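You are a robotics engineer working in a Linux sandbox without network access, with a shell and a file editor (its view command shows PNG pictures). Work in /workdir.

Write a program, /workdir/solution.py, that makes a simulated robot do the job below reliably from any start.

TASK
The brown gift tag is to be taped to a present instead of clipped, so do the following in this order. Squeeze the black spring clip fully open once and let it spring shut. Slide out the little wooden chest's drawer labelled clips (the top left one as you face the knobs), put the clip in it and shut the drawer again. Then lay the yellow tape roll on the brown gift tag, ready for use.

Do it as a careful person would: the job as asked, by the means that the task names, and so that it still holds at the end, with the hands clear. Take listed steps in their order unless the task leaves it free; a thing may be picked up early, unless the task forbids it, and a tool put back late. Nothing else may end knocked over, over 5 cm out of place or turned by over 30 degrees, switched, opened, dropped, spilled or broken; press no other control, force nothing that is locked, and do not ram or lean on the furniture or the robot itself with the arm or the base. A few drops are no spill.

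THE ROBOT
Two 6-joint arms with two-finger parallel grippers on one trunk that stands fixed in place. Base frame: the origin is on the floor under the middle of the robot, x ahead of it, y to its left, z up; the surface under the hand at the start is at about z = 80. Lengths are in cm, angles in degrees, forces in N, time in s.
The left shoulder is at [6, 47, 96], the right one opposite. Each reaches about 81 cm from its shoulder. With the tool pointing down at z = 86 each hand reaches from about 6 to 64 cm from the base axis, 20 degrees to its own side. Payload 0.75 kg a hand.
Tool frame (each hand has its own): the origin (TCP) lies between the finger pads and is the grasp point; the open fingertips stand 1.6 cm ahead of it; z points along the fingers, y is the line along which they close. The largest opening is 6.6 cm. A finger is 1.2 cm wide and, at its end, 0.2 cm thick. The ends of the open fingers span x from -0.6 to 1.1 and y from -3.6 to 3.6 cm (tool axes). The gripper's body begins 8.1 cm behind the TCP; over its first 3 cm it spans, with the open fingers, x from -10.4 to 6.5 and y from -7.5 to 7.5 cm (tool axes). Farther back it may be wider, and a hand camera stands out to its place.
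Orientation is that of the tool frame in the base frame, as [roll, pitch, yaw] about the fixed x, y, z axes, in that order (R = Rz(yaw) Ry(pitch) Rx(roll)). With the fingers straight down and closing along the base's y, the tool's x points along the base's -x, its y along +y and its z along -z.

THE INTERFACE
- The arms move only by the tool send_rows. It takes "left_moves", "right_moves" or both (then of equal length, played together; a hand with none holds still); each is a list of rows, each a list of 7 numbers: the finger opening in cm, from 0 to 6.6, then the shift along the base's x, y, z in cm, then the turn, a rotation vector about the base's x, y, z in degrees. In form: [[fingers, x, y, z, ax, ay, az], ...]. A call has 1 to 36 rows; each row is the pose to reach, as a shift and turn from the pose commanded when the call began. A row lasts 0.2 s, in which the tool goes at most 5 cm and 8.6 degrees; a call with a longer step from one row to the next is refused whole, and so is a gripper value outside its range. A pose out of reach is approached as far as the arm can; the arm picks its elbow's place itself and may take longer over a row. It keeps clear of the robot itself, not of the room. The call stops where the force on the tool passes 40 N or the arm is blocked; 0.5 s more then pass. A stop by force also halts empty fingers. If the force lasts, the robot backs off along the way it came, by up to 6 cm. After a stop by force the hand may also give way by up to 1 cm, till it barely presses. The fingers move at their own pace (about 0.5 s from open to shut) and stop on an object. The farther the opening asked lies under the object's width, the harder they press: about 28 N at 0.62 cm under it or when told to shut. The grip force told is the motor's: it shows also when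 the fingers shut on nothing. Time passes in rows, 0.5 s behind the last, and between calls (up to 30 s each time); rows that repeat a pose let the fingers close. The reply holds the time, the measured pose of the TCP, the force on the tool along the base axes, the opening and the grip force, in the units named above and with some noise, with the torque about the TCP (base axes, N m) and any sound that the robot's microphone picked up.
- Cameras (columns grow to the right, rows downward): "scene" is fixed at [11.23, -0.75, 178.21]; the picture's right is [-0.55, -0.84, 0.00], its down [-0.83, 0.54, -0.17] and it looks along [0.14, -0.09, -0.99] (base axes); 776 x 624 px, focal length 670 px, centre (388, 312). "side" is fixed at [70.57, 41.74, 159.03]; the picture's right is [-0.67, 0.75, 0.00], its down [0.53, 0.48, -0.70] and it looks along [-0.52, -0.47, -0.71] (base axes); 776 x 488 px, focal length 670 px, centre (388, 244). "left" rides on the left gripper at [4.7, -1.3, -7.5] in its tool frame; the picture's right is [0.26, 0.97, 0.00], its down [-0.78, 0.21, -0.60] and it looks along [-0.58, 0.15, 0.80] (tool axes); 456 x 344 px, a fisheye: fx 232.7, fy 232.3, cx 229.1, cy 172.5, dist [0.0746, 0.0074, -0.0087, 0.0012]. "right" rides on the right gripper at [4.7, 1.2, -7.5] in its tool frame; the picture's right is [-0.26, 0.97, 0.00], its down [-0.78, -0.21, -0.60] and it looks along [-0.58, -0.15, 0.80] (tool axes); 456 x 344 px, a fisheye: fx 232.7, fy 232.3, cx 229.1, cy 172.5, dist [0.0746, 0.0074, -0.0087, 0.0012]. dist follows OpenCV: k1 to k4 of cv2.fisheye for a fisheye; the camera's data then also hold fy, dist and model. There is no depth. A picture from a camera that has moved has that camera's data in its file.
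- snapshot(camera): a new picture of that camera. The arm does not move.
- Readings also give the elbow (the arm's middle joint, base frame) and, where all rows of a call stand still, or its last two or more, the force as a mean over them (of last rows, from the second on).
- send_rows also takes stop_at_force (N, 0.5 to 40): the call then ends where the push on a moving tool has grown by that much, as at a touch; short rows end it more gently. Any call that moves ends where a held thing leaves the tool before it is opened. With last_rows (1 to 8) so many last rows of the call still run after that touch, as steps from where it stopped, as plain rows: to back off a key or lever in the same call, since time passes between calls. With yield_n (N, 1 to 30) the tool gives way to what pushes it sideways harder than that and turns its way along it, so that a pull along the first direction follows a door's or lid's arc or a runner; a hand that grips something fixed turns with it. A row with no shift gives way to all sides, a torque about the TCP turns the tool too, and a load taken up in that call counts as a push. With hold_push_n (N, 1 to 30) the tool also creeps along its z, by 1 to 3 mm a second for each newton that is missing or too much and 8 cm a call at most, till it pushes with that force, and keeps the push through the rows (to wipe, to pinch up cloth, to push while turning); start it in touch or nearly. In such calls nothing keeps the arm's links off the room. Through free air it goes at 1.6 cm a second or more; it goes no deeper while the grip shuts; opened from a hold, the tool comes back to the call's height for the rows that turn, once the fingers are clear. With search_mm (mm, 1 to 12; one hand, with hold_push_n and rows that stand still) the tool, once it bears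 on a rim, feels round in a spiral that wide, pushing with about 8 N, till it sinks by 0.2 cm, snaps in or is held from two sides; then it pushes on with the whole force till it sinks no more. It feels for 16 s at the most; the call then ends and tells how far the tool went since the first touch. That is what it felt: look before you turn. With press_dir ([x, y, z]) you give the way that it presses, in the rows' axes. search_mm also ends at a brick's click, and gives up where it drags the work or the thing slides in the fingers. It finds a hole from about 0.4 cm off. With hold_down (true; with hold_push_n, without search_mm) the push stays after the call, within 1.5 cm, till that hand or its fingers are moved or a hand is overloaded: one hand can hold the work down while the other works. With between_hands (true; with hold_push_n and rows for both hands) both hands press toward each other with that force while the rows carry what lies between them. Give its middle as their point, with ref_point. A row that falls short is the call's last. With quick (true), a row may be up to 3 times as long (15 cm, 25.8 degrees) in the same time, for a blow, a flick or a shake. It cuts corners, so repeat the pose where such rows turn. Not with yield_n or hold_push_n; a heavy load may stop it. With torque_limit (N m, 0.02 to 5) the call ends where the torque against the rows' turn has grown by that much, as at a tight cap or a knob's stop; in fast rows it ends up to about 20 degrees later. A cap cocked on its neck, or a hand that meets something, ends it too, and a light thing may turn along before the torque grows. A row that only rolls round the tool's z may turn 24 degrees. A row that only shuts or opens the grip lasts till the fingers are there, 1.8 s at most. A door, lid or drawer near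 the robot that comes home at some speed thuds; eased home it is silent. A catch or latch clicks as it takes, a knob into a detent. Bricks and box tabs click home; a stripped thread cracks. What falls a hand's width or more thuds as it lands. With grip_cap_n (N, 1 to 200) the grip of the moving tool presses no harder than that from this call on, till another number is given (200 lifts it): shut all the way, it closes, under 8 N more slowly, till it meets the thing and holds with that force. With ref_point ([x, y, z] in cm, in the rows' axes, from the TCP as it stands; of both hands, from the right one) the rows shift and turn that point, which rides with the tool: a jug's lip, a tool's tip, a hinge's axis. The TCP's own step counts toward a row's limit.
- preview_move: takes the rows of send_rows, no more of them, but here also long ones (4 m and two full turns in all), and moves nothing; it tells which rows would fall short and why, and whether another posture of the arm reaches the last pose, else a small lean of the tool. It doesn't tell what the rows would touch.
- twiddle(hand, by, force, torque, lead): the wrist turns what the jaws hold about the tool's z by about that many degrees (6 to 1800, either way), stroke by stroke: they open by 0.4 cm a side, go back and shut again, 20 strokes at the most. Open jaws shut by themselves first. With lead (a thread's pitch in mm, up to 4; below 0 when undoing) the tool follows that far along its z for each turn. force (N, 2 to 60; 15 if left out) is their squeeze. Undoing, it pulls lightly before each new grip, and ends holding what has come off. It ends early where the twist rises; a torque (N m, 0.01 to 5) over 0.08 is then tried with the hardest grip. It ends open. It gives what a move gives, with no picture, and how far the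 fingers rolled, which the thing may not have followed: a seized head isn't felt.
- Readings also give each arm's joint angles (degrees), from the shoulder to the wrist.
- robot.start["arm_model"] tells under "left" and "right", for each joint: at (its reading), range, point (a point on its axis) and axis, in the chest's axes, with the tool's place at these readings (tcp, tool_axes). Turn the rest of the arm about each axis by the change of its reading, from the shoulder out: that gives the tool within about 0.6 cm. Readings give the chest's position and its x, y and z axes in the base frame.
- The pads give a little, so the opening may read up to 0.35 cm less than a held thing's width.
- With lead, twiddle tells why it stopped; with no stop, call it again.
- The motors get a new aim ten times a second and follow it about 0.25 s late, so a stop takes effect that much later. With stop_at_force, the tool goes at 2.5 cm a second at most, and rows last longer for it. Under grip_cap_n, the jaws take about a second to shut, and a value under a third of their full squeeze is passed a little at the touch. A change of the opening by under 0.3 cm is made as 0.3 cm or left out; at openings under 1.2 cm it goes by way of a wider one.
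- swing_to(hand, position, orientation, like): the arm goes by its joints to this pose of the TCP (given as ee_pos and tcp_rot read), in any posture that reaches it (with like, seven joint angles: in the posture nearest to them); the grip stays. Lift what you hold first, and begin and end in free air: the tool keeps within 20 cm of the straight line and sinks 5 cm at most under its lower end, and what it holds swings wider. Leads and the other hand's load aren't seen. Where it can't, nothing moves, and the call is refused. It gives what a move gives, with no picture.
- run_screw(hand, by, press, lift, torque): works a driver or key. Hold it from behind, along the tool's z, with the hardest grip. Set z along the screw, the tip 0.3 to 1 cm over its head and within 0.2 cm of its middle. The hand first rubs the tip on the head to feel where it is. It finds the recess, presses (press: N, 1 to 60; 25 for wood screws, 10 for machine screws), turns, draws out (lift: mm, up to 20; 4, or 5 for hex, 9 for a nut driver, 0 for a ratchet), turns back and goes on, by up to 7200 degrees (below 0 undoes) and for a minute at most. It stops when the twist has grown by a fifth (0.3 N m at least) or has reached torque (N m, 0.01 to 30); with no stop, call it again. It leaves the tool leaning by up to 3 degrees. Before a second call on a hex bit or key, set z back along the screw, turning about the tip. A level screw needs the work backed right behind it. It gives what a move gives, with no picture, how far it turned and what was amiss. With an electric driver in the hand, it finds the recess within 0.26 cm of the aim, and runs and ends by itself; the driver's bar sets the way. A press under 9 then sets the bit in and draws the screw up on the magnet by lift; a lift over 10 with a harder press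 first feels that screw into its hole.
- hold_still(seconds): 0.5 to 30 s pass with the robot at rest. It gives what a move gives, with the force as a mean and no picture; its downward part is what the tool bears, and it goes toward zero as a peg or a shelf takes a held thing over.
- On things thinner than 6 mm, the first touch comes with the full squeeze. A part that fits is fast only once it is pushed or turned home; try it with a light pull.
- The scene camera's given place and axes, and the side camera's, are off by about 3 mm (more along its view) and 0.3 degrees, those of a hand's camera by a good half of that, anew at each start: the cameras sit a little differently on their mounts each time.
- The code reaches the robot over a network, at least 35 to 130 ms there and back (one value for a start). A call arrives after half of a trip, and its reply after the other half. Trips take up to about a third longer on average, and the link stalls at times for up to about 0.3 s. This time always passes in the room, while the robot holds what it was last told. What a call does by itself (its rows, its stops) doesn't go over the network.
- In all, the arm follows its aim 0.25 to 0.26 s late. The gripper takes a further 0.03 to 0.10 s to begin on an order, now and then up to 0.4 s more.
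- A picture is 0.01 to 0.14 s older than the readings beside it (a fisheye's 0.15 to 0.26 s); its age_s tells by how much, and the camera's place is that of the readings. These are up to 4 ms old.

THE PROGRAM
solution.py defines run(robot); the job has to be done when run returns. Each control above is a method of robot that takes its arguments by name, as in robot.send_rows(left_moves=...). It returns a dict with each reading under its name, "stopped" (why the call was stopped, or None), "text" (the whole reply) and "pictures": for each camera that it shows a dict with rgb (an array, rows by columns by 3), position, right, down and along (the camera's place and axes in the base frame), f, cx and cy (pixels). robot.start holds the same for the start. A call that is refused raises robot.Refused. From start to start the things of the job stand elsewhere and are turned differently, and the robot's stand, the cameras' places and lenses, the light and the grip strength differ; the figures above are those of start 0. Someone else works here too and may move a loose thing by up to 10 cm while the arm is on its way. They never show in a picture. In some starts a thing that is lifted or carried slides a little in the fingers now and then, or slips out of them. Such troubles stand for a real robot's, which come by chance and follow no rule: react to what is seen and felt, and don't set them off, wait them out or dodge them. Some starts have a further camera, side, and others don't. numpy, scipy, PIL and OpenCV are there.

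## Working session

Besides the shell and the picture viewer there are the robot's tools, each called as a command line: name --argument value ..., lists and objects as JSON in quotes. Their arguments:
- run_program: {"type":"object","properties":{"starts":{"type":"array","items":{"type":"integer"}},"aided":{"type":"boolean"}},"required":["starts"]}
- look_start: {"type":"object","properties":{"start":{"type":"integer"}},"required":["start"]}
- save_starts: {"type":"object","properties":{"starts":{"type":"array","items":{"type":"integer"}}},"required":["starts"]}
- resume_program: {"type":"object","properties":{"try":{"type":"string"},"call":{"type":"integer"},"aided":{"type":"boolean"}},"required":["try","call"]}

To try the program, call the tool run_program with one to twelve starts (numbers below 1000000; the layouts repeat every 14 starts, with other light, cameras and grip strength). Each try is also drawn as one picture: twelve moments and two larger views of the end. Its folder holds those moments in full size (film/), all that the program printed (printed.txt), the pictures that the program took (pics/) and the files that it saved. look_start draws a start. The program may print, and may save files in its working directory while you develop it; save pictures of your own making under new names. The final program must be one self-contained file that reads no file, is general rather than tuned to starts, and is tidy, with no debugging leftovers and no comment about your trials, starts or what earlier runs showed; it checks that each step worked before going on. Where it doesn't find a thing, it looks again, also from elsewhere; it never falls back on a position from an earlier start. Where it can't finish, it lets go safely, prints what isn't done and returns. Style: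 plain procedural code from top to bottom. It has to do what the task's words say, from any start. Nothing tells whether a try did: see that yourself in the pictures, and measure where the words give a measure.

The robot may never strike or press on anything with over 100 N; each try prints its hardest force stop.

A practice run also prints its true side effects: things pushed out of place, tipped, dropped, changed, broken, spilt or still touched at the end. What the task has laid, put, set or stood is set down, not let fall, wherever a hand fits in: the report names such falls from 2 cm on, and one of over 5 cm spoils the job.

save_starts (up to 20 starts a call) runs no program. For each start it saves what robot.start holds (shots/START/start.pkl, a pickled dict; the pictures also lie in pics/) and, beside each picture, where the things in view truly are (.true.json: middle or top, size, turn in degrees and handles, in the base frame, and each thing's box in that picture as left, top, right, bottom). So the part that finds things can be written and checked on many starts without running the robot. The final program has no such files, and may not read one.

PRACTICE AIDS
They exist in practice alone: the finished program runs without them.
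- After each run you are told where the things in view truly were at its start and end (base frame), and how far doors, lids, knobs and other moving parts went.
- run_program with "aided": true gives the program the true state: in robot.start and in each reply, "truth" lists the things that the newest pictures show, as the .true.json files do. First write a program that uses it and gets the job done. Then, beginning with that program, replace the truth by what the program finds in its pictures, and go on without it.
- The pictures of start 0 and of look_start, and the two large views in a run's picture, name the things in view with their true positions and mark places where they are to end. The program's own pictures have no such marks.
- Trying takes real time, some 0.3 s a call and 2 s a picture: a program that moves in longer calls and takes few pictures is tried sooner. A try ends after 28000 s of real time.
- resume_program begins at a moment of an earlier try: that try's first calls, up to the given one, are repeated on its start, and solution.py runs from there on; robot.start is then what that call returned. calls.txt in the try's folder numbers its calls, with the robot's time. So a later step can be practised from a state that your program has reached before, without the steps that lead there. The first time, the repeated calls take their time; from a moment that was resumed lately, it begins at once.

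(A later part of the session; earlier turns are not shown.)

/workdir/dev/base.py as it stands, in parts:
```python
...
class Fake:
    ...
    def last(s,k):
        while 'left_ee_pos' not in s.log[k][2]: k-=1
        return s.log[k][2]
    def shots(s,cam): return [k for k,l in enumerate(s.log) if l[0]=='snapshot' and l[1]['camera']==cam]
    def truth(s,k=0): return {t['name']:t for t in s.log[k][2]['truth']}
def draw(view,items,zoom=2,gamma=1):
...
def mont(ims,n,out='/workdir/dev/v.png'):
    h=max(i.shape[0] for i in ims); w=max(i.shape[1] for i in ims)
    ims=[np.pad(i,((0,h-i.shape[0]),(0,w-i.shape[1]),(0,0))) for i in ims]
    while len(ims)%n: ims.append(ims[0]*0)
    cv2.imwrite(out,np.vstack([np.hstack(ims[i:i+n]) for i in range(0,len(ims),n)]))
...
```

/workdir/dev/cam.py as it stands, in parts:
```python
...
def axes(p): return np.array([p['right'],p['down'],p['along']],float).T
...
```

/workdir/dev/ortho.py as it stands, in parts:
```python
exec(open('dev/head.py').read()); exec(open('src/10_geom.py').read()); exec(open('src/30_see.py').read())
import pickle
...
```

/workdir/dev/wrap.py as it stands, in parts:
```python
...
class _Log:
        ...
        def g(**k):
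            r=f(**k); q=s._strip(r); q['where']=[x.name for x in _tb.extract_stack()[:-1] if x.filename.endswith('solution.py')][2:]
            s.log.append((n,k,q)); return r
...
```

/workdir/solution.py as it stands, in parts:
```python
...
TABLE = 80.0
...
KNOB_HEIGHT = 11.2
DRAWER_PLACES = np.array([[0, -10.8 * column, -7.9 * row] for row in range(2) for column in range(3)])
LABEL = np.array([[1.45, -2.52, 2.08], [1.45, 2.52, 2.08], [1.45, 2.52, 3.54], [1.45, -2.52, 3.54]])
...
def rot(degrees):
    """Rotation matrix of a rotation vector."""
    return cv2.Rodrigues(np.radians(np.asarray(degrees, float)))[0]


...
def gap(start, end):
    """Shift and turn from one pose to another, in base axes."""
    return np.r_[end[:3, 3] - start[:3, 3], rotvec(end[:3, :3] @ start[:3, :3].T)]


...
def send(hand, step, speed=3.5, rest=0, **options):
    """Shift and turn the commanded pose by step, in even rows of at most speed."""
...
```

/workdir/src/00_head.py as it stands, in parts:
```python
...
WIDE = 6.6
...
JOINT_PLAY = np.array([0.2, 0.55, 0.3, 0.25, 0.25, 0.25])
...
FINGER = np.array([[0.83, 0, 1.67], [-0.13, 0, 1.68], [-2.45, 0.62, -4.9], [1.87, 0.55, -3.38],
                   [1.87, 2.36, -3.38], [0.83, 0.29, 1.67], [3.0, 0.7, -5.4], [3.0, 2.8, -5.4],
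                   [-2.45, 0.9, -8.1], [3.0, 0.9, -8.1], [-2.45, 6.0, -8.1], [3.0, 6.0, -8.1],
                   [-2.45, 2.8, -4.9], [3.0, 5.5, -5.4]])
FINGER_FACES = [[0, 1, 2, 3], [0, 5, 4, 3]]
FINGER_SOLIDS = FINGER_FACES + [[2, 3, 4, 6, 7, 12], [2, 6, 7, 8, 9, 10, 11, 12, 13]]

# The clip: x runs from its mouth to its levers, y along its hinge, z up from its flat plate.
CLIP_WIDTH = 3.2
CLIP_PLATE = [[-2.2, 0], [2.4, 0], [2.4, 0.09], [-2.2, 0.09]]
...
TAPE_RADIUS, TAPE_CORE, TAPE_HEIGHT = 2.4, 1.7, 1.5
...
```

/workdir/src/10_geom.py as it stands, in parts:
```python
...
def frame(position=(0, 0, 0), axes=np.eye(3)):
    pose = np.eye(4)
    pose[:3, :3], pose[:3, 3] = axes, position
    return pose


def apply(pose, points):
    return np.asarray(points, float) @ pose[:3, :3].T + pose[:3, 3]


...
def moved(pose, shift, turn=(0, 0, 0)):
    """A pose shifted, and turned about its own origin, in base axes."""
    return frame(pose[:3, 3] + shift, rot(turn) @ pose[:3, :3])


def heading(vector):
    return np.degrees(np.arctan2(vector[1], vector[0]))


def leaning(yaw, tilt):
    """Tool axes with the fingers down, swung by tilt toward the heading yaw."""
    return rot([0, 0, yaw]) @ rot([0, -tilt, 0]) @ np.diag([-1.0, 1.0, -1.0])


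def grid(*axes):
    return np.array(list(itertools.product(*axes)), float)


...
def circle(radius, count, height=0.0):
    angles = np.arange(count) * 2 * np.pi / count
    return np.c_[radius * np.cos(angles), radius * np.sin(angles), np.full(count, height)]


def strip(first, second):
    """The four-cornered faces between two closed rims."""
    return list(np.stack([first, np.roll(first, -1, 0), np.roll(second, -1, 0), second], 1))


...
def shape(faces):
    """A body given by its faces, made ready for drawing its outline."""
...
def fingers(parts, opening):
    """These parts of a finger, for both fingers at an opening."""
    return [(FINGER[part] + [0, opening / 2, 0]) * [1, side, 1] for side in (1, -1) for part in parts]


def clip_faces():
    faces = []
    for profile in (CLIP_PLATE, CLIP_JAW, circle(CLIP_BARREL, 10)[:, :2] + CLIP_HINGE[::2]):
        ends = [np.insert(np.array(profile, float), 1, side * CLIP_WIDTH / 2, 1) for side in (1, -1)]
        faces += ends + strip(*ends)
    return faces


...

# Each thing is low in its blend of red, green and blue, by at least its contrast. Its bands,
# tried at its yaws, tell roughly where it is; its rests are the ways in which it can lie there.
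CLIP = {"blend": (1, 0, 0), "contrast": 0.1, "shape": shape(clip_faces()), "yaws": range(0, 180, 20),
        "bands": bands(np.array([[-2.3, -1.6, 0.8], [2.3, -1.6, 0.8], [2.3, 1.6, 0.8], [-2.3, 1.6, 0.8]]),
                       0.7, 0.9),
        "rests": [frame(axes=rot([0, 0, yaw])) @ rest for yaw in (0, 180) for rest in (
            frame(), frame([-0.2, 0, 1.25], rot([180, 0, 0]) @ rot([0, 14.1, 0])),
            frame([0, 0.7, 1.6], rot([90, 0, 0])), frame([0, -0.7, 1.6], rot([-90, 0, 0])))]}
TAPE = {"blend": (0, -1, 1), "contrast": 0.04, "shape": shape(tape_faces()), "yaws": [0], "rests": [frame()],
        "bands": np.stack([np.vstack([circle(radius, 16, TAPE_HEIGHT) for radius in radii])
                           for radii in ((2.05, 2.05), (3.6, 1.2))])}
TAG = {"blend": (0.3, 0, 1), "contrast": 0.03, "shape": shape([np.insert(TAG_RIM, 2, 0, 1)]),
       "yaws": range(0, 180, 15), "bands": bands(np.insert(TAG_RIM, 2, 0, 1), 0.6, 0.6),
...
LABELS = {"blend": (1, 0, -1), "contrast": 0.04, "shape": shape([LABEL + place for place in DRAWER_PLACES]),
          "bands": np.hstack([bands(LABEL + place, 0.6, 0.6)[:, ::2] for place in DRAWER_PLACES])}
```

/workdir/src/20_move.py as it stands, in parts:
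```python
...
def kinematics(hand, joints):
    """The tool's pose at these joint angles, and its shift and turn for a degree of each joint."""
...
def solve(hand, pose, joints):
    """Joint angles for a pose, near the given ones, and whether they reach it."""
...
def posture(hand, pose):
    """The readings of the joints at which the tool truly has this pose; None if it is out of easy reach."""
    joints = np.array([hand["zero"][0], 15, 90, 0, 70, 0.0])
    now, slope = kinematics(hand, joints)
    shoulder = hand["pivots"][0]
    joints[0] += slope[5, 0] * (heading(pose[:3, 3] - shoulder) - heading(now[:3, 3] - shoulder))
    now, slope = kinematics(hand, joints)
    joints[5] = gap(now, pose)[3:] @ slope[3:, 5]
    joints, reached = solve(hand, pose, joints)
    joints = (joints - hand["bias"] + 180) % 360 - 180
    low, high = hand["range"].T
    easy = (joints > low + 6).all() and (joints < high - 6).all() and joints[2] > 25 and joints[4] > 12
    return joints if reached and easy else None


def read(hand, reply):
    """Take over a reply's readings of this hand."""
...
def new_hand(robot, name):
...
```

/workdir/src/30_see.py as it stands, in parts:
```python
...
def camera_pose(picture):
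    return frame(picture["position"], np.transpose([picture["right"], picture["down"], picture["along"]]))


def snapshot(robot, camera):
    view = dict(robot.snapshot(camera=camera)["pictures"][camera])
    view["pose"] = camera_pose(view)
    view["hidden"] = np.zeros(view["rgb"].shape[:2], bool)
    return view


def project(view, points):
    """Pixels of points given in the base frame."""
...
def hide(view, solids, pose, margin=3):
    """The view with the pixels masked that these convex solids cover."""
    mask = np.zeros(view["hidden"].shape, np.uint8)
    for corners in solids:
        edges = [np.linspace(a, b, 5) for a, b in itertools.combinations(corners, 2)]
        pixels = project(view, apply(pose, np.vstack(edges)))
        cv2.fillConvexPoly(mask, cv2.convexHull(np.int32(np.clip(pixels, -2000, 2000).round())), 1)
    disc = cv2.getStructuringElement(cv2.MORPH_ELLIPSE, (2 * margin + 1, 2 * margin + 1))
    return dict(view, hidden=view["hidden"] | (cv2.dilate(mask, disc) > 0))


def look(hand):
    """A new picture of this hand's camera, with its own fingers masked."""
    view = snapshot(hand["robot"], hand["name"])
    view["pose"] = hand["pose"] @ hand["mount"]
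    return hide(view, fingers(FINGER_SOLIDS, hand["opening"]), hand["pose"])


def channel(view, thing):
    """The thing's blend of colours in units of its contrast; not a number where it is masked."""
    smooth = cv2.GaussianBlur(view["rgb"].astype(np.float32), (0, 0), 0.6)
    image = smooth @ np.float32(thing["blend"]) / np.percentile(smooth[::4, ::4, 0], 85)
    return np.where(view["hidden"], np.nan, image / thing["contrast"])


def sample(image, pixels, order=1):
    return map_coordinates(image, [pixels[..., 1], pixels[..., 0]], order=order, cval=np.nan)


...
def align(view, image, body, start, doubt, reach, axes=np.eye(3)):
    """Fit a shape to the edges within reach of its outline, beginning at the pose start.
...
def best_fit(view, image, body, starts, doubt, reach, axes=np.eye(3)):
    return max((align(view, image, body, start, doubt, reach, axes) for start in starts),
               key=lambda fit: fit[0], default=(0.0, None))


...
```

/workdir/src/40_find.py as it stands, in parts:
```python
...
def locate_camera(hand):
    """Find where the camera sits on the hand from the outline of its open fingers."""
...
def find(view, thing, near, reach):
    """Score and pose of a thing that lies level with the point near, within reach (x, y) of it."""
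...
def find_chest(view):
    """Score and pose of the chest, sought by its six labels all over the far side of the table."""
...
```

```bash
cd /workdir; cat >> src/40_find.py <<'E'
def calibrate(world):
    """Find the chest's place and the error of each joint's reading from the sightings of the chest."""
    middle = frame(LABEL.mean(0) + DRAWER_PLACES.mean(0))

    def unpack(values):
        chest = frame([values[0], values[1], TABLE + KNOB_HEIGHT], rot([0, 0, values[2]]))
        return chest, {"left": values[3:9] * JOINT_DOUBT, "right": values[9:] * JOINT_DOUBT}

    def misses(values):
        chest, biases = unpack(values)
        found = [gap(kinematics(hand, joints + biases[hand["name"]])[0] @ seen @ middle, chest @ middle)
                 for hand, joints, seen in world["sightings"]]
        return np.r_[np.ravel(found / np.repeat([0.2, 0.5], 3)), values[3:]]

    world["chest"], biases = unpack(least_squares(misses, np.zeros(15)).x)
    for hand, _, _ in world["sightings"]:
        hand["bias"] = biases[hand["name"]]
        hand["pose"] = kinematics(hand, hand["joints"] + hand["bias"])[0]


E
cat > dev/b2.py <<'E'
exec(open('/workdir/dev/base.py').read())
ims=[];E=[]
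use=eval(sys.argv[1]); V=len(sys.argv)>2
for s in (0,2,3,5,6,7):
    r=Fake(f'runs/007_start{s}'); T=r.truth(); K=frame(T['clips drawer']['handles'][0]); world={'sightings':[]}; H={}
    def at(h,k):
        r.k=k; rep=dict(r.last(k)); n=h['name']; P=camera_pose(r.log[k][2]['pictures'][n])@inv(h['M0']); P0=frame(rep[n+'_ee_pos'],Rotation.from_euler('xyz',rep[n+'_tcp_rot'],degrees=True).as_matrix())
        P=moved(P0,*np.split(gap(P0,P)*.3,2)); rep[n+'_ee_pos']=P[:3,3]; rep[n+'_tcp_rot']=Rotation.from_matrix(P[:3,:3]).as_euler('xyz',degrees=True); read(h,rep)
    for name in('left','right'):
        h=H[name]=new_hand(r,name); ks=r.shots(name); h['M0']=h['mount']
        at(h,ks[0]); locate_camera(h)
        for i in use[name=='right']:
            at(h,ks[i]); v=look(h)
            sc,p=find_chest(v)
            if sc>.8: world['sightings'].append((h,h['joints'],inv(h['pose'])@p)); calibrate(world)
            else: print('no chest',s,name,i,sc)
    print(s,'chest',gap(K,world['chest'])[[0,1,5]],H['left']['bias'],H['right']['bias'])
    for name,h in H.items():
        ks=r.shots(name)
        for i in (range(5) if name=='left' else range(4)):
            at(h,ks[i]); v=look(h); sc,p=align(v,channel(v,LABELS),LABELS['shape'],world['chest'],[1,1,1,2,2,2],1)
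            rel=inv(p)@h['pose']; g=gap(h['pose'],world['chest']@rel); gk=gap(world['chest'],p); E.append(np.r_[gk[:3],g[3:]])
            if V: print('   ',name,i,'%.2f'%sc,'knob err',gk)
        for i,th,n in ([(5,CLIP,'spring clip'),(6,CLIP,'spring clip'),(5,TAG,'kraft gift tag')] if name=='left' else [(i,TAPE,'yellow paper tape roll') for i in(2,3)]):
            at(h,ks[i]); v=look(h); c=np.array(r.truth(ks[i]).get(n,T[n])['centre']); c[2]=80; c[0]-=.1*(th is CLIP)
            sc,p=find(v,th,c+[2,-3,0],[13,13]); print('   ',n[-8:],'%.2f'%sc,gap(frame(c),p))
            if i in(6,3): ims.append(draw(v,[(th['shape'],p)],2)[:330,250:700])
print(np.sqrt(np.mean(np.square(E),0)))
mont(ims,4)
E
OMP_NUM_THREADS=1 python dev/b2.py "[(0,1,4),(0,2)]"
```

```text
0 chest [0.19 0.72 0.84] [-0.83 -0.51  0.16 -0.29  1.55  2.84] [ 0.5  -0.15 -0.63  0.04 -2.26 -3.52]
    ing clip 1.00 [-0.22  0.5   0.12 -1.03  0.04  0.5 ]
    ing clip 1.00 [-0.16  0.53 -0.08 -0.54  0.36  0.68]
    gift tag 0.85 [-0.2   0.51  0.14  0.17  0.77 90.6 ]
    ape roll 0.97 [ 0.48  0.37 -0.08  0.37 -1.11 24.22]
    ape roll 0.98 [-3.03  1.24  0.15  0.27 -1.03 24.35]
2 chest [ 0.52 -0.    0.08] [-0.66 -1.    0.5   1.61 -1.4  -3.25] [ 0.88  0.01 -1.11 -2.32 -1.99  2.25]
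    ing clip 1.00 [ 0.31  0.03  0.49 -0.47 -0.13  0.17]
    ing clip 1.00 [ 0.4   0.09  0.25 -0.16  0.28  0.16]
    gift tag 0.84 [ 0.3   0.02  0.52 -0.08  1.07 90.02]
    ape roll 0.97 [ 0.58 -0.11  0.04  0.64 -0.99 23.8 ]
    ape roll 0.96 [ 1.37  0.04  0.14  0.49 -1.42 20.73]
3 chest [ 0.06 -0.11 -0.28] [-0.53 -0.76  0.54  1.54 -0.26 -5.43] [-0.58 -0.11 -0.21  0.58  0.95  2.91]
    ing clip 1.00 [-0.16  0.21  0.08 -0.23 -0.13 -0.31]
    ing clip 1.00 [-0.09  0.13 -0.   -0.    0.37 -0.32]
    gift tag 0.86 [-0.18  0.21  0.15  0.36  1.08 89.47]
    ape roll 0.98 [ 0.11 -0.09 -0.11  0.45 -1.03 33.17]
    ape roll 0.95 [ 0.18 -0.06 -0.    0.39 -0.64 27.38]
5 chest [0.28 0.79 0.87] [ 0.06 -0.63  0.42 -1.86  0.2  -1.21] [-1.62  0.15 -0.74  2.38 -0.56 -2.84]
    ing clip 1.00 [-0.1   0.58  0.28 -1.03 -0.1   0.48]
    ing clip 1.00 [ 0.03  0.61 -0.04 -0.25  0.18  0.67]
    gift tag 0.85 [-0.09  0.59  0.31  0.04  0.93 90.66]
    ape roll 0.98 [ 0.23  0.25  0.04  0.7  -0.98 34.4 ]
    ape roll 0.97 [ 1.19  0.25 -0.04  0.49 -1.36 27.42]
6 chest [0.07 0.25 0.44] [-0.83 -0.77  0.55  1.39  0.69 -1.46] [-0.33 -0.58 -0.28  0.41 -0.88  0.06]
    ing clip 1.00 [-0.19  0.33  0.36 -0.38  0.06  0.74]
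    ing clip 1.00 [-0.21  0.37 -0.06  0.33  0.38  0.74]
    gift tag 0.85 [-0.18  0.33  0.39  0.09  0.51 90.61]
    ape roll 0.98 [-0.03  0.13  0.06  0.73 -1.02 25.63]
    ape roll 0.97 [ 0.7   0.16  0.1   0.54 -1.2  27.34]
7 chest [1.44 3.33 0.37] [-3.71 -2.61  3.46  0.18 -0.75 -1.39] [-2.19 -0.51  5.91 -9.1  -4.07  5.27]
    ing clip 1.00 [ 0.21  2.29 -0.21 -0.29 -0.25  1.31]
    ing clip 1.00 [ 0.03  2.32 -0.03 -0.02 -0.18  1.07]
    gift tag 0.85 [ 0.22  2.29 -0.17 -0.2   0.36 91.12]
    ape roll 0.93 [ 2.62 -3.32 -1.23 -0.22 -2.74 27.3 ]
    ape roll 0.89 [ 2.02 -3.24 -1.49 -0.15 -2.7  28.41]
[0.41 0.35 0.32 0.52 0.67 0.58]
```

View /workdir/dev/v.png

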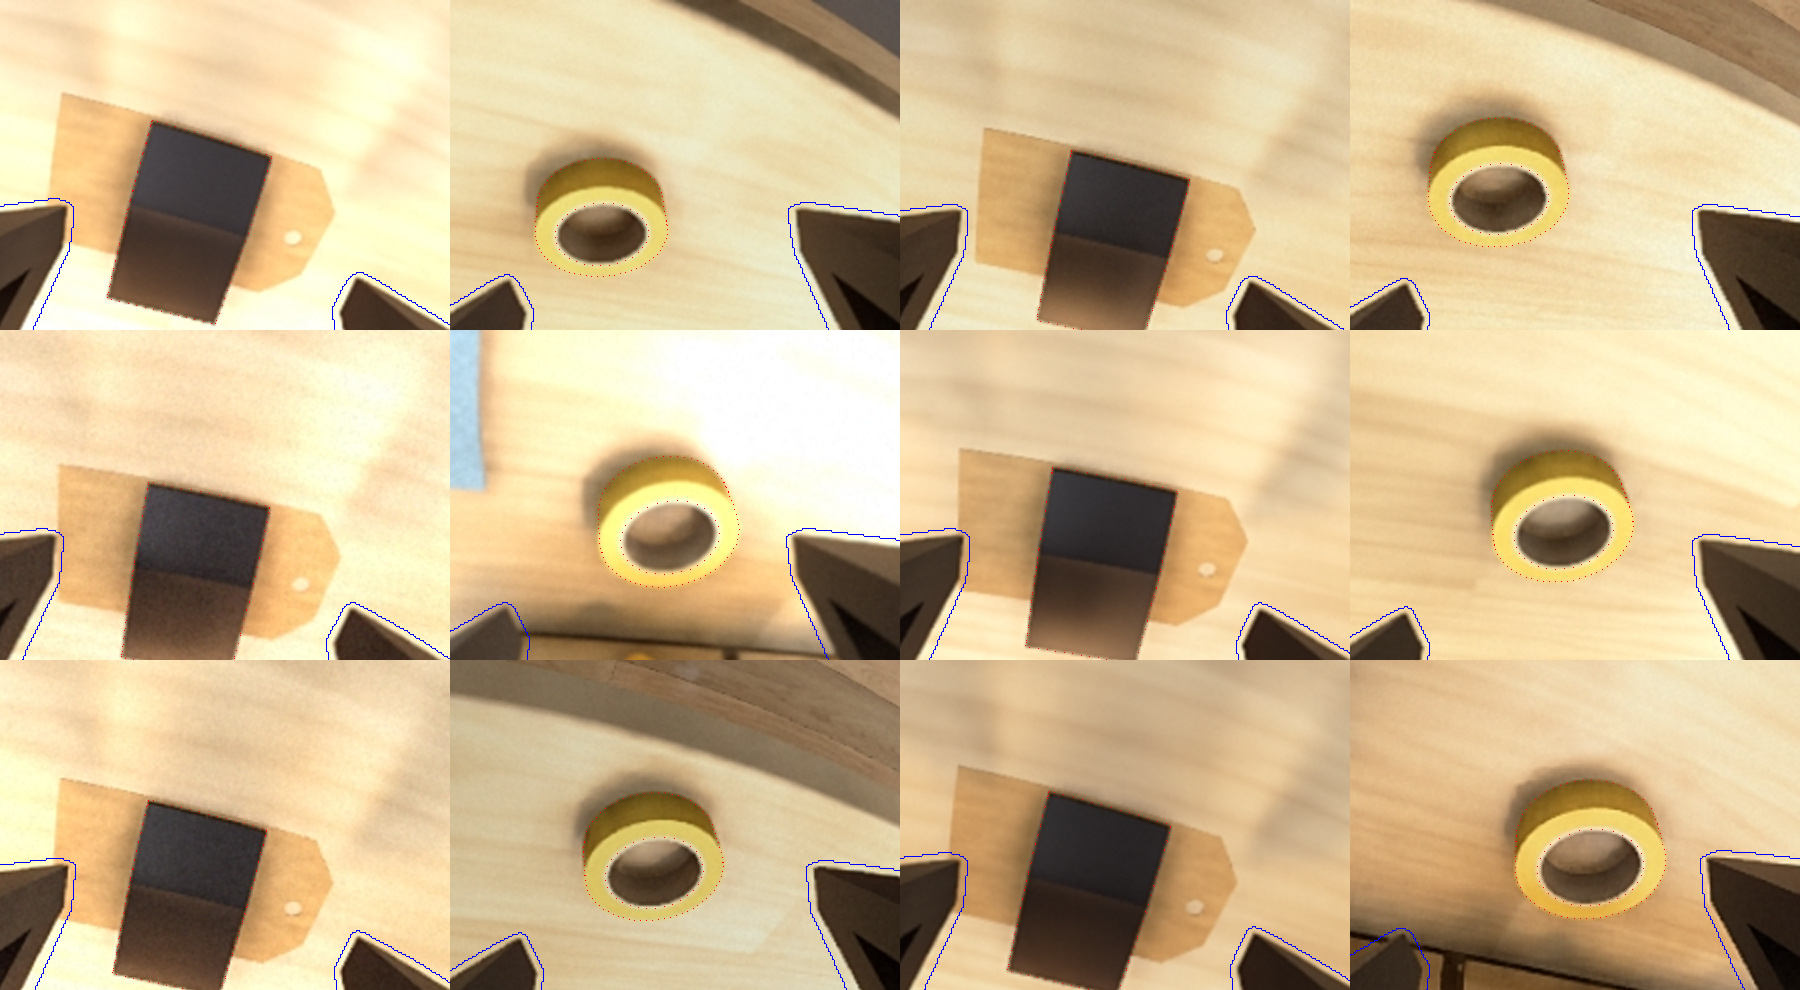

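```bash
cd /workdir; cat > /tmp/t.py <<'E'
exec(open('/workdir/dev/base.py').read())
for s in (0,2,3,5,6,7):
    r=Fake(f'runs/007_start{s}')
    print(s,[ (k,r.truth(k)['yellow paper tape roll']['centre'][:2]) for k in range(len(r.log)-12,len(r.log)) if 'yellow paper tape roll' in r.truth(k)][::2])
E
python /tmp/t.py
```

```text
0 [(31, [27.0, -18.5]), (33, [27.0, -18.5]), (35, [27.0, -18.5]), (37, [28.5, -18.8]), (39, [35.2, -20.1]), (41, [35.2, -20.1])]
2 [(31, [30.8, -15.2]), (33, [30.8, -15.2]), (35, [30.8, -15.2]), (37, [30.8, -15.2]), (39, [30.8, -15.2]), (41, [30.8, -15.2])]
3 [(31, [43.8, -16.1]), (33, [43.8, -16.1]), (35, [43.8, -16.1]), (37, [43.8, -16.1]), (39, [43.8, -16.1]), (41, [43.8, -16.1])]
5 [(31, [37.3, -8.2]), (33, [37.3, -8.2]), (35, [37.3, -8.2]), (37, [37.3, -8.2]), (39, [37.3, -8.2]), (41, [37.3, -8.2])]
6 [(31, [29.1, -11.6]), (33, [29.1, -11.6]), (35, [29.1, -11.6]), (37, [29.1, -11.6]), (39, [29.1, -11.6]), (41, [29.1, -11.6])]
7 [(31, [43.9, -2.6]), (33, [43.9, -2.6]), (35, [43.9, -2.6]), (37, [43.9, -2.6]), (39, [43.9, -2.6]), (41, [43.9, -2.6])]
```

```bash
cd /workdir; python - <<'E'
s=open('src/00_head.py').read()
s=s.replace('''[-2.45, 0.9, -8.1], [3.0, 0.9, -8.1], [-2.45, 6.0, -8.1], [3.0, 6.0, -8.1],
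                   [-2.45, 2.8, -4.9], [3.0, 5.5, -5.4]])''','''[-2.45, 0.9, -8.1], [3.0, 0.9, -8.1], [-2.45, 4.2, -8.1], [3.0, 4.2, -8.1],
                   [-2.45, 2.8, -4.9], [3.0, 4.2, -5.8]])''')
s=s.replace('''
# The clip: x runs''','''# The rest of a hand, as the low and high corners of boxes: camera, rail, housing and bracket.
HAND_BOXES = [[[3.6, -2.6, -10], [6.5, 2.6, -6.5]], [[-3, -7.5, -11], [3, 7.5, -8.1]],
              [[-4, -4, -20], [4, 4, -11]], [[-10.4, -2.3, -13], [-6, 2.3, -8.4]]]

# The clip: x runs''')
s=s.rstrip('\n')+'''
CHEST_BOXES = np.array([[[1.9, -27.3, -11.2], [17, 5.7, 5.3]], [[-0.8, -22.4, -0.8], [2, -10, 0.8]],
                        [[-0.8, -22.4, -8.7], [2, 0.8, -7.1]]])
DRAWER_BOXES = np.array([[[-0.8, -0.8, -0.8], [1.5, 0.8, 0.8]], [[1.45, -4.95, -2.45], [2, 4.95, 4.55]],
                         [[2, -4.95, -2.45], [2.9, 4.95, 2.45]], [[2, 4.45, -2.45], [15, 4.95, 2.45]],
                         [[2, -4.95, -2.45], [15, -4.45, 2.45]]])
DRAWER_FLOOR, DRAWER_OUT = -2.1, 10.0


class Setback(Exception):
    """A step did not go as it should."""


def expect(condition, trouble):
    if not condition:
        raise Setback(trouble)


'''
open('src/00_head.py','w').write(s)

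s=open('src/10_geom.py').read()
s=s.replace('''def strip(first''','''def corners(box):
    return grid(*np.transpose(box))


def strip(first''')
s=s.replace("for corners in solids","for solid in solids")
s=s.replace('CLIP = {"blend"','CLIP = {"name": "clip", "blend"').replace('TAPE = {"blend"','TAPE = {"name": "tape", "blend"').replace('TAG = {"blend"','TAG = {"name": "tag", "blend"')
s=s.replace('''def clip_faces():''','''def hand_points(opening):
    """Points on the edges of a hand, in its tool frame."""
    edges = [pair for solid in fingers(FINGER_SOLIDS, opening) for pair in itertools.combinations(solid, 2)]
    edges += [(a, b) for box in HAND_BOXES for a, b in itertools.combinations(corners(box), 2)
              if (a != b).sum() == 1]
    points = np.vstack([np.linspace(a, b, int(norm(b - a) / 0.9) + 2) for a, b in edges])
    return points[np.unique(np.round(points / 0.5), axis=0, return_index=True)[1]]


def clip_faces():''')
s=s.replace('''            frame(), frame([-0.2, 0, 1.25], rot([180, 0, 0]) @ rot([0, 14.1, 0])),
            frame([0, 0.7''','''            frame(), CLIP_ON_BACK, frame([0, 0.7''')
s=s.replace('''# Each thing is low''','''CLIP_ON_BACK = frame([-0.2, 0, 1.25], rot([180, 0, 0]) @ rot([0, 14.1, 0]))

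# Each thing is low''')
s=s.rstrip('\n')+'''
OWN_LABEL, OTHER_LABELS = shape([LABEL]), shape([LABEL + place for place in DRAWER_PLACES[1:]])
TAPE_SOLID = np.vstack([circle(TAPE_RADIUS + 0.1, 12, height) for height in (0, TAPE_HEIGHT)])


'''
open('src/10_geom.py','w').write(s)
s=open('src/30_see.py').read()
s=s.replace("for corners in solids","for solid in solids").replace("combinations(corners, 2)","combinations(solid, 2)")
open('src/30_see.py','w').write(s)

s=open('src/20_move.py').read()
s=s.replace('''"""The readings of the joints at which the tool truly has this pose; None if it is out of easy reach."""''','''"""The joint angles that give the tool this pose; None if it is out of easy reach."""''')
s=s.replace("joints = (joints - hand[\"bias\"] + 180) % 360 - 180","joints = (joints + 180) % 360 - 180").replace("low + 6","low + 9").replace("high - 6","high - 9")
s+='''def send(hand, shifts, **options):
    """Play rows of shifts and turns; tells whether they ran to their end."""
    rows = [[hand["grip"], *map(float, shift)] for shift in shifts]
    reply = hand["robot"].send_rows(**{hand["name"] + "_moves": rows}, **options)
    read(hand, reply)
    if hand["load"] and hand["opening"] < hand["load"]["width"] / 2:
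        name, hand["load"] = hand["load"]["name"], None
        raise Setback(f"the {name} slipped out of the {hand['name']} hand")
    return not reply["stopped"]


def set_grip(hand, opening, force=200):
    hand["grip"] = opening
    send(hand, np.zeros((3, 6)), grip_cap_n=force)


def path(hand, start, end, pace):
    """Poses on the straight line between two poses, turning as the joints would; None if out of reach."""
    first = hand["joints"] + hand["bias"] if start is hand["pose"] else posture(hand, start)
    last = posture(hand, end)
    if first is None or last is None:
        return None
    turn = max(norm(kinematics(hand, at)[1][3:] @ (last - first)) for at in np.linspace(first, last, 5))
    count = int(max(norm(end[:3, 3] - start[:3, 3]), turn / 2) / pace) + 1
    return [frame(start[:3, 3] + share * (end - start)[:3, 3],
                  kinematics(hand, first + share * (last - first))[0][:3, :3])
            for share in np.arange(1, count + 1) / count]


def move(hand, target, pace=2.7, **options):
    """Go straight to a pose at pace cm a row, leading each joint by what its friction holds back."""
    for _ in range(6):
        poses = path(hand, hand["pose"], target, pace)
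        expect(poses, f"a place is out of the {hand['name']} hand's reach")
        joints, lead, rows = hand["joints"], hand["lead"], []
        for pose in poses[:26]:
            aim = solve(hand, pose, joints + hand["bias"])[0] - hand["bias"]
            lead = np.where(abs(aim - joints) > 0.08, JOINT_PLAY * np.sign(aim - joints), lead)
            rows.append(gap(hand["read"], kinematics(hand, aim + lead - hand["lead"])[0]))
            joints = aim
        hand["lead"] = lead
        ended = send(hand, rows + rows[-1:] * 2, **options)
        if not ended or len(poses) <= 26:
            return ended
    return False


def go(hand, target, within=0.15, pace=2.7):
    """Go to a pose in free air, and correct until the readings agree with it."""
    for _ in range(5):
        if norm(gap(hand["pose"], target) * np.repeat([1, 0.1], 3)) < within:
            return
        expect(move(hand, target, pace), f"the {hand['name']} arm was stopped on its way")


def backed(pose, distance):
    """A tool pose drawn back along its fingers."""
    return pose @ frame([0, 0, -distance])


'''
open('src/20_move.py','w').write(s)
E
cat > src/25_plan.py <<'E'
# ---------------------------------------------------------------- keeping clear

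def drawer_pose(world):
    return world["chest"] @ frame([-world["out"], 0, 0])


def chest_boxes(world):
    return np.vstack([CHEST_BOXES, DRAWER_BOXES - [world["out"], 0, 0]])


def clearance(world, points, tape=False):
    """How far a set of points, or each of several sets, stays from the chest and, if asked, the tape."""
    bodies = [(world["chest"], chest_boxes(world))] if "chest" in world else []
    if tape and "tape" in world:
        bodies.append((world["tape"], [np.array([TAPE_SOLID.min(0), TAPE_SOLID.max(0)])]))
    least = np.full(points.shape[:-2], np.inf)
    for pose, boxes in bodies:
        local = apply(inv(pose), points)
        for low, high in boxes:
            beyond = np.maximum(low - local, local - high)
            distance = norm(np.maximum(beyond, 0), axis=-1) + np.minimum(beyond.max(-1), 0)
            least = np.minimum(least, distance.min(-1))
    return least


def laden_points(hand, opening):
    """Points on a hand and on what it holds, in its tool frame."""
    load = [apply(hand["load"]["pose"], hand["load"]["points"])] if hand["load"] else []
    return np.vstack([hand_points(opening)] + load)


def travel(hand, world, target, within=0.3):
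    """Go to a pose by the lowest way that keeps clear of the table and the chest."""
    points = laden_points(hand, max(hand["grip"], hand["opening"]))

    def room(poses):
        placed = np.array([apply(pose, points) for pose in poses])
        return min(clearance(world, placed).min(), placed[..., 2].min() - TABLE)

    needed = min(2.0, room([hand["pose"], target]) - 0.3)
    for height in [None] + list(TABLE + np.arange(6, 32, 4)):
        stops = [hand["pose"], target]
        if height:
            stops[1:1] = [moved(pose, [0, 0, height - pose[2, 3]]) for pose in stops if pose[2, 3] < height]
        legs = [path(hand, start, end, 1.5) for start, end in zip(stops, stops[1:])]
        if all(legs) and room(sum(legs, [])) > needed:
            for stop in stops[1:-1]:
                go(hand, stop, 1.5)
            return go(hand, target, within)
    raise Setback(f"the {hand['name']} hand has no clear way")


def park(hand, world):
    """Take a hand out of the way and out of the scene camera's view."""
    travel(hand, world, frame([28, 42 * hand["side"], TABLE + 28], leaning(0, 0)), 3)


def choose(hand, world, poses, costs, tape=False):
    """The cheapest of these poses that the hand can come to along its fingers, or None."""
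    points = laden_points(hand, hand["opening"] + 1.5 if hand["load"] else WIDE)
    rooms = np.array([clearance(world, np.array([apply(backed(pose, back), points) for back in (0, 4, 9)]),
                                tape).min() for pose in poses])
    for best in np.argsort(np.array(costs) - 20 * np.minimum(rooms, 2)):
        if rooms[best] > 0.4 and all(posture(hand, backed(poses[best], back)) is not None for back in (-1, 9)):
            return poses[best]
    return None


def grasp(axes, point, height):
    """The tool pose with the ends of the pads over a point and the fingertips at a height."""
    position = point - axes @ [0.35, 0, 1.2]
    position[2] = height - (FINGER[:2] @ axes[2]).min()
    return frame(position, axes)


E
python - <<'E'
s=open('/workdir/src/40_find.py').read()
s+='''def survey(hand, world):
    """Look at the chest from different postures, to find it and to learn this arm's errors."""
    side = hand["side"]
    for y, yaw in ((4, -15), (14, -25), (-4, 5)):
        travel(hand, world, frame([29, y * side, TABLE + 23], leaning(yaw * side, 58)), 2)
        if locate_camera(hand):
            view = look(hand)
            score, chest = find_chest(view)
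            if score > 0.8 and np.isfinite(sample(channel(view, LABELS), project(
                    view, apply(chest, LABELS["shape"]["points"])))).mean() > 0.85:
                break
    else:
        raise Setback(f"the {hand['name']} hand does not see the chest")
    world["sightings"].append((hand, hand["joints"], inv(hand["pose"]) @ chest))
    calibrate(world)
    for place, yaw, tilt in (([-13, -2, 6], 0, 45), ([-14, 3, 6], -35, 32), ([-15, -5, 4], -20, 40)):
        place = np.multiply(place, [1, side, 1]) + (DRAWER_PLACES[2] if side < 0 else 0)
        travel(hand, world, world["chest"] @ frame(place, leaning(yaw * side, tilt)), 2)
        view = look(hand)
        starts = [moved(world["chest"], shift) for shift in grid([0], [-1, 1], [-1, 0, 1])]
        score, chest = best_fit(view, channel(view, LABELS), LABELS["shape"], starts, [2, 2, 2, 4, 4, 4], 0.8)
        if score > 0.8:
            world["sightings"].append((hand, hand["joints"], inv(hand["pose"]) @ chest))
            calibrate(world)


def spot(view, world, thing, near, reach):
    """Note where a thing lies on the table, if this view shows it within reach of a point."""
    if "chest" in world:
        view = hide(view, map(corners, chest_boxes(world)), world["chest"])
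    score, pose = find(view, thing, [near[0], near[1], TABLE], reach)
    if score > 0.65:
        world[thing["name"]] = pose
    return score > 0.65


def seek(world, *things):
    """Find things anywhere on the table: with the fixed cameras, else with those on the hands."""
    left, right = world["hands"]
    robot, missing = left["robot"], list(things)
    overlooks = [(hand, frame([x, y * hand["side"], TABLE + 19], leaning(-25 * hand["side"], tilt)))
                 for x, y, tilt in ((25, 22, 5), (24, 6, 15), (34, 20, 20)) for hand in (left, right)]
    for hand in (left, right):
        park(hand, world)
    for source in [name for name in ("scene", "side") if name in robot.start["pictures"]] + overlooks:
        if isinstance(source, str):
            view = snapshot(robot, source)
        else:
            travel(source[0], world, source[1], 2)
            view = look(source[0])
            park(source[0], world)
        missing = [thing for thing in missing if not spot(view, world, thing, [38, 4], [20, 35])]
        if not missing:
            return
    raise Setback(f"the {missing[0]['name']} is not to be seen")


def see_drawer(hand, world):
    """Look at the labels, and note where the chest stands and how far its clips drawer is out."""
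    view = look(hand)
    around = hide(view, map(corners, DRAWER_BOXES[1:]), drawer_pose(world))
    score, chest = align(around, channel(around, LABELS), OTHER_LABELS, world["chest"], [0.6] * 3 + [1] * 3, 0.7)
    slack = 0.03 if score > 0.6 else 0.4
    chest = chest if score > 0.6 else world["chest"]
    starts = [chest @ frame([-out, 0, 0]) for out in np.arange(0, 11, 0.7)]
    score, drawer = best_fit(view, channel(view, LABELS), OWN_LABEL, starts,
                             [1, slack + world["out"] / 50, slack + world["out"] / 50, 0.3, 0.3, 0.3], 0.5,
                             chest[:3, :3])
    expect(score > 0.7, "the clips drawer's label is not to be seen")
    world["out"] = -apply(inv(chest), drawer[:3, 3])[0]
    world["chest"] = frame(apply(drawer, [world["out"], 0, 0]), world["chest"][:3, :3])


def clip_in_drawer(hand, world):
    """Look down into the open drawer, from up to two sides."""
    middle = apply(drawer_pose(world), [7.4, 0, DRAWER_FLOOR])
    poses = [grasp(leaning(yaw, tilt), middle, middle[2] + 11)
             for yaw in (-45, -20) for tilt in (10, 20, 30, 40)]
    for side in (poses[:4], poses[4:]):
        pose = next((pose for pose in side if posture(hand, pose) is not None), None)
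        if pose is not None:
            travel(hand, world, pose, 1)
            view = hide(look(hand), map(corners, chest_boxes(world)), world["chest"], 0)
            if find(view, CLIP, middle, [3.5, 3.5])[0] > 0.55:
                return True
    return False


'''
open('/workdir/src/40_find.py','w').write(s)
E
cat > src/50_job.py <<'E'
# ---------------------------------------------------------------- taking and setting down

def on_its_side(clip):
    return abs(clip[2, 1]) > 0.7


def clip_grasp(hand, world, along, yaws=(0, 180)):
    """A grasp across the clip, this far along it, from above."""
    clip = world["clip"]
    point = apply(clip, [along, 0, 0.65 + 0.12 * max(along, 0)])
    height = TABLE + (1.3 if on_its_side(clip) else 0.25)
    options = grid(yaws, [10, 0, 20, 30, -10, 40])
    poses = [grasp(leaning(heading(clip[:3, 0]) + yaw, tilt), point, height) for yaw, tilt in options]
    costs = [abs(tilt - 10) + 10 * pose[0, 0] for (_, tilt), pose in zip(options, poses)]
    return choose(hand, world, poses, costs, tape=True)


def tape_grasp(hand, world):
    options = grid(range(-180, 180, 15), range(0, 41, 5))
    poses = [grasp(leaning(yaw, tilt), world["tape"][:3, 3], TABLE + 0.3) for yaw, tilt in options]
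    costs = [abs(tilt - 15) + abs(yaw + 35 * hand["side"]) / 5 for yaw, tilt in options]
    return choose(hand, world, poses, costs)


def close_in(hand, world, thing, plan):
    """Bring the open fingers round a thing on the table, looking again as they come nearer."""
    name, backs = thing["name"], [9, 3]
    for _ in range(6):
        goal, before = plan(), world[name]
        expect(goal is not None, f"the {hand['name']} hand cannot get at the {name}")
        travel(hand, world, backed(goal, backs[0]))
        expect(spot(look(hand), world, thing, before[:3, 3], [12, 12]), f"the {name} is not where it was")
        change = gap(before, world[name])
        if norm(change[:2]) > 2 or (thing is CLIP and norm(change[3:]) > 20):
            backs = [9, 3]
        elif len(backs) > 1:
            backs = backs[1:]
        else:
            turn = rot([0, 0, change[5] if thing is CLIP else 0])
            lift = world[name][2, 3] - round((world[name][2, 3] - TABLE) / 1.5) * 0 - TABLE
            goal = frame(world[name][:3, 3] + turn @ (goal[:3, 3] - before[:3, 3]), turn @ goal[:3, :3])
            goal[2, 3] += before[2, 3] - resting(before)
            go(hand, backed(goal, 1.0), pace=1)
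            move(hand, goal, 0.5)
            return
    raise Setback(f"the {name} does not lie still")
E
echo
```

```text
(no output)
```

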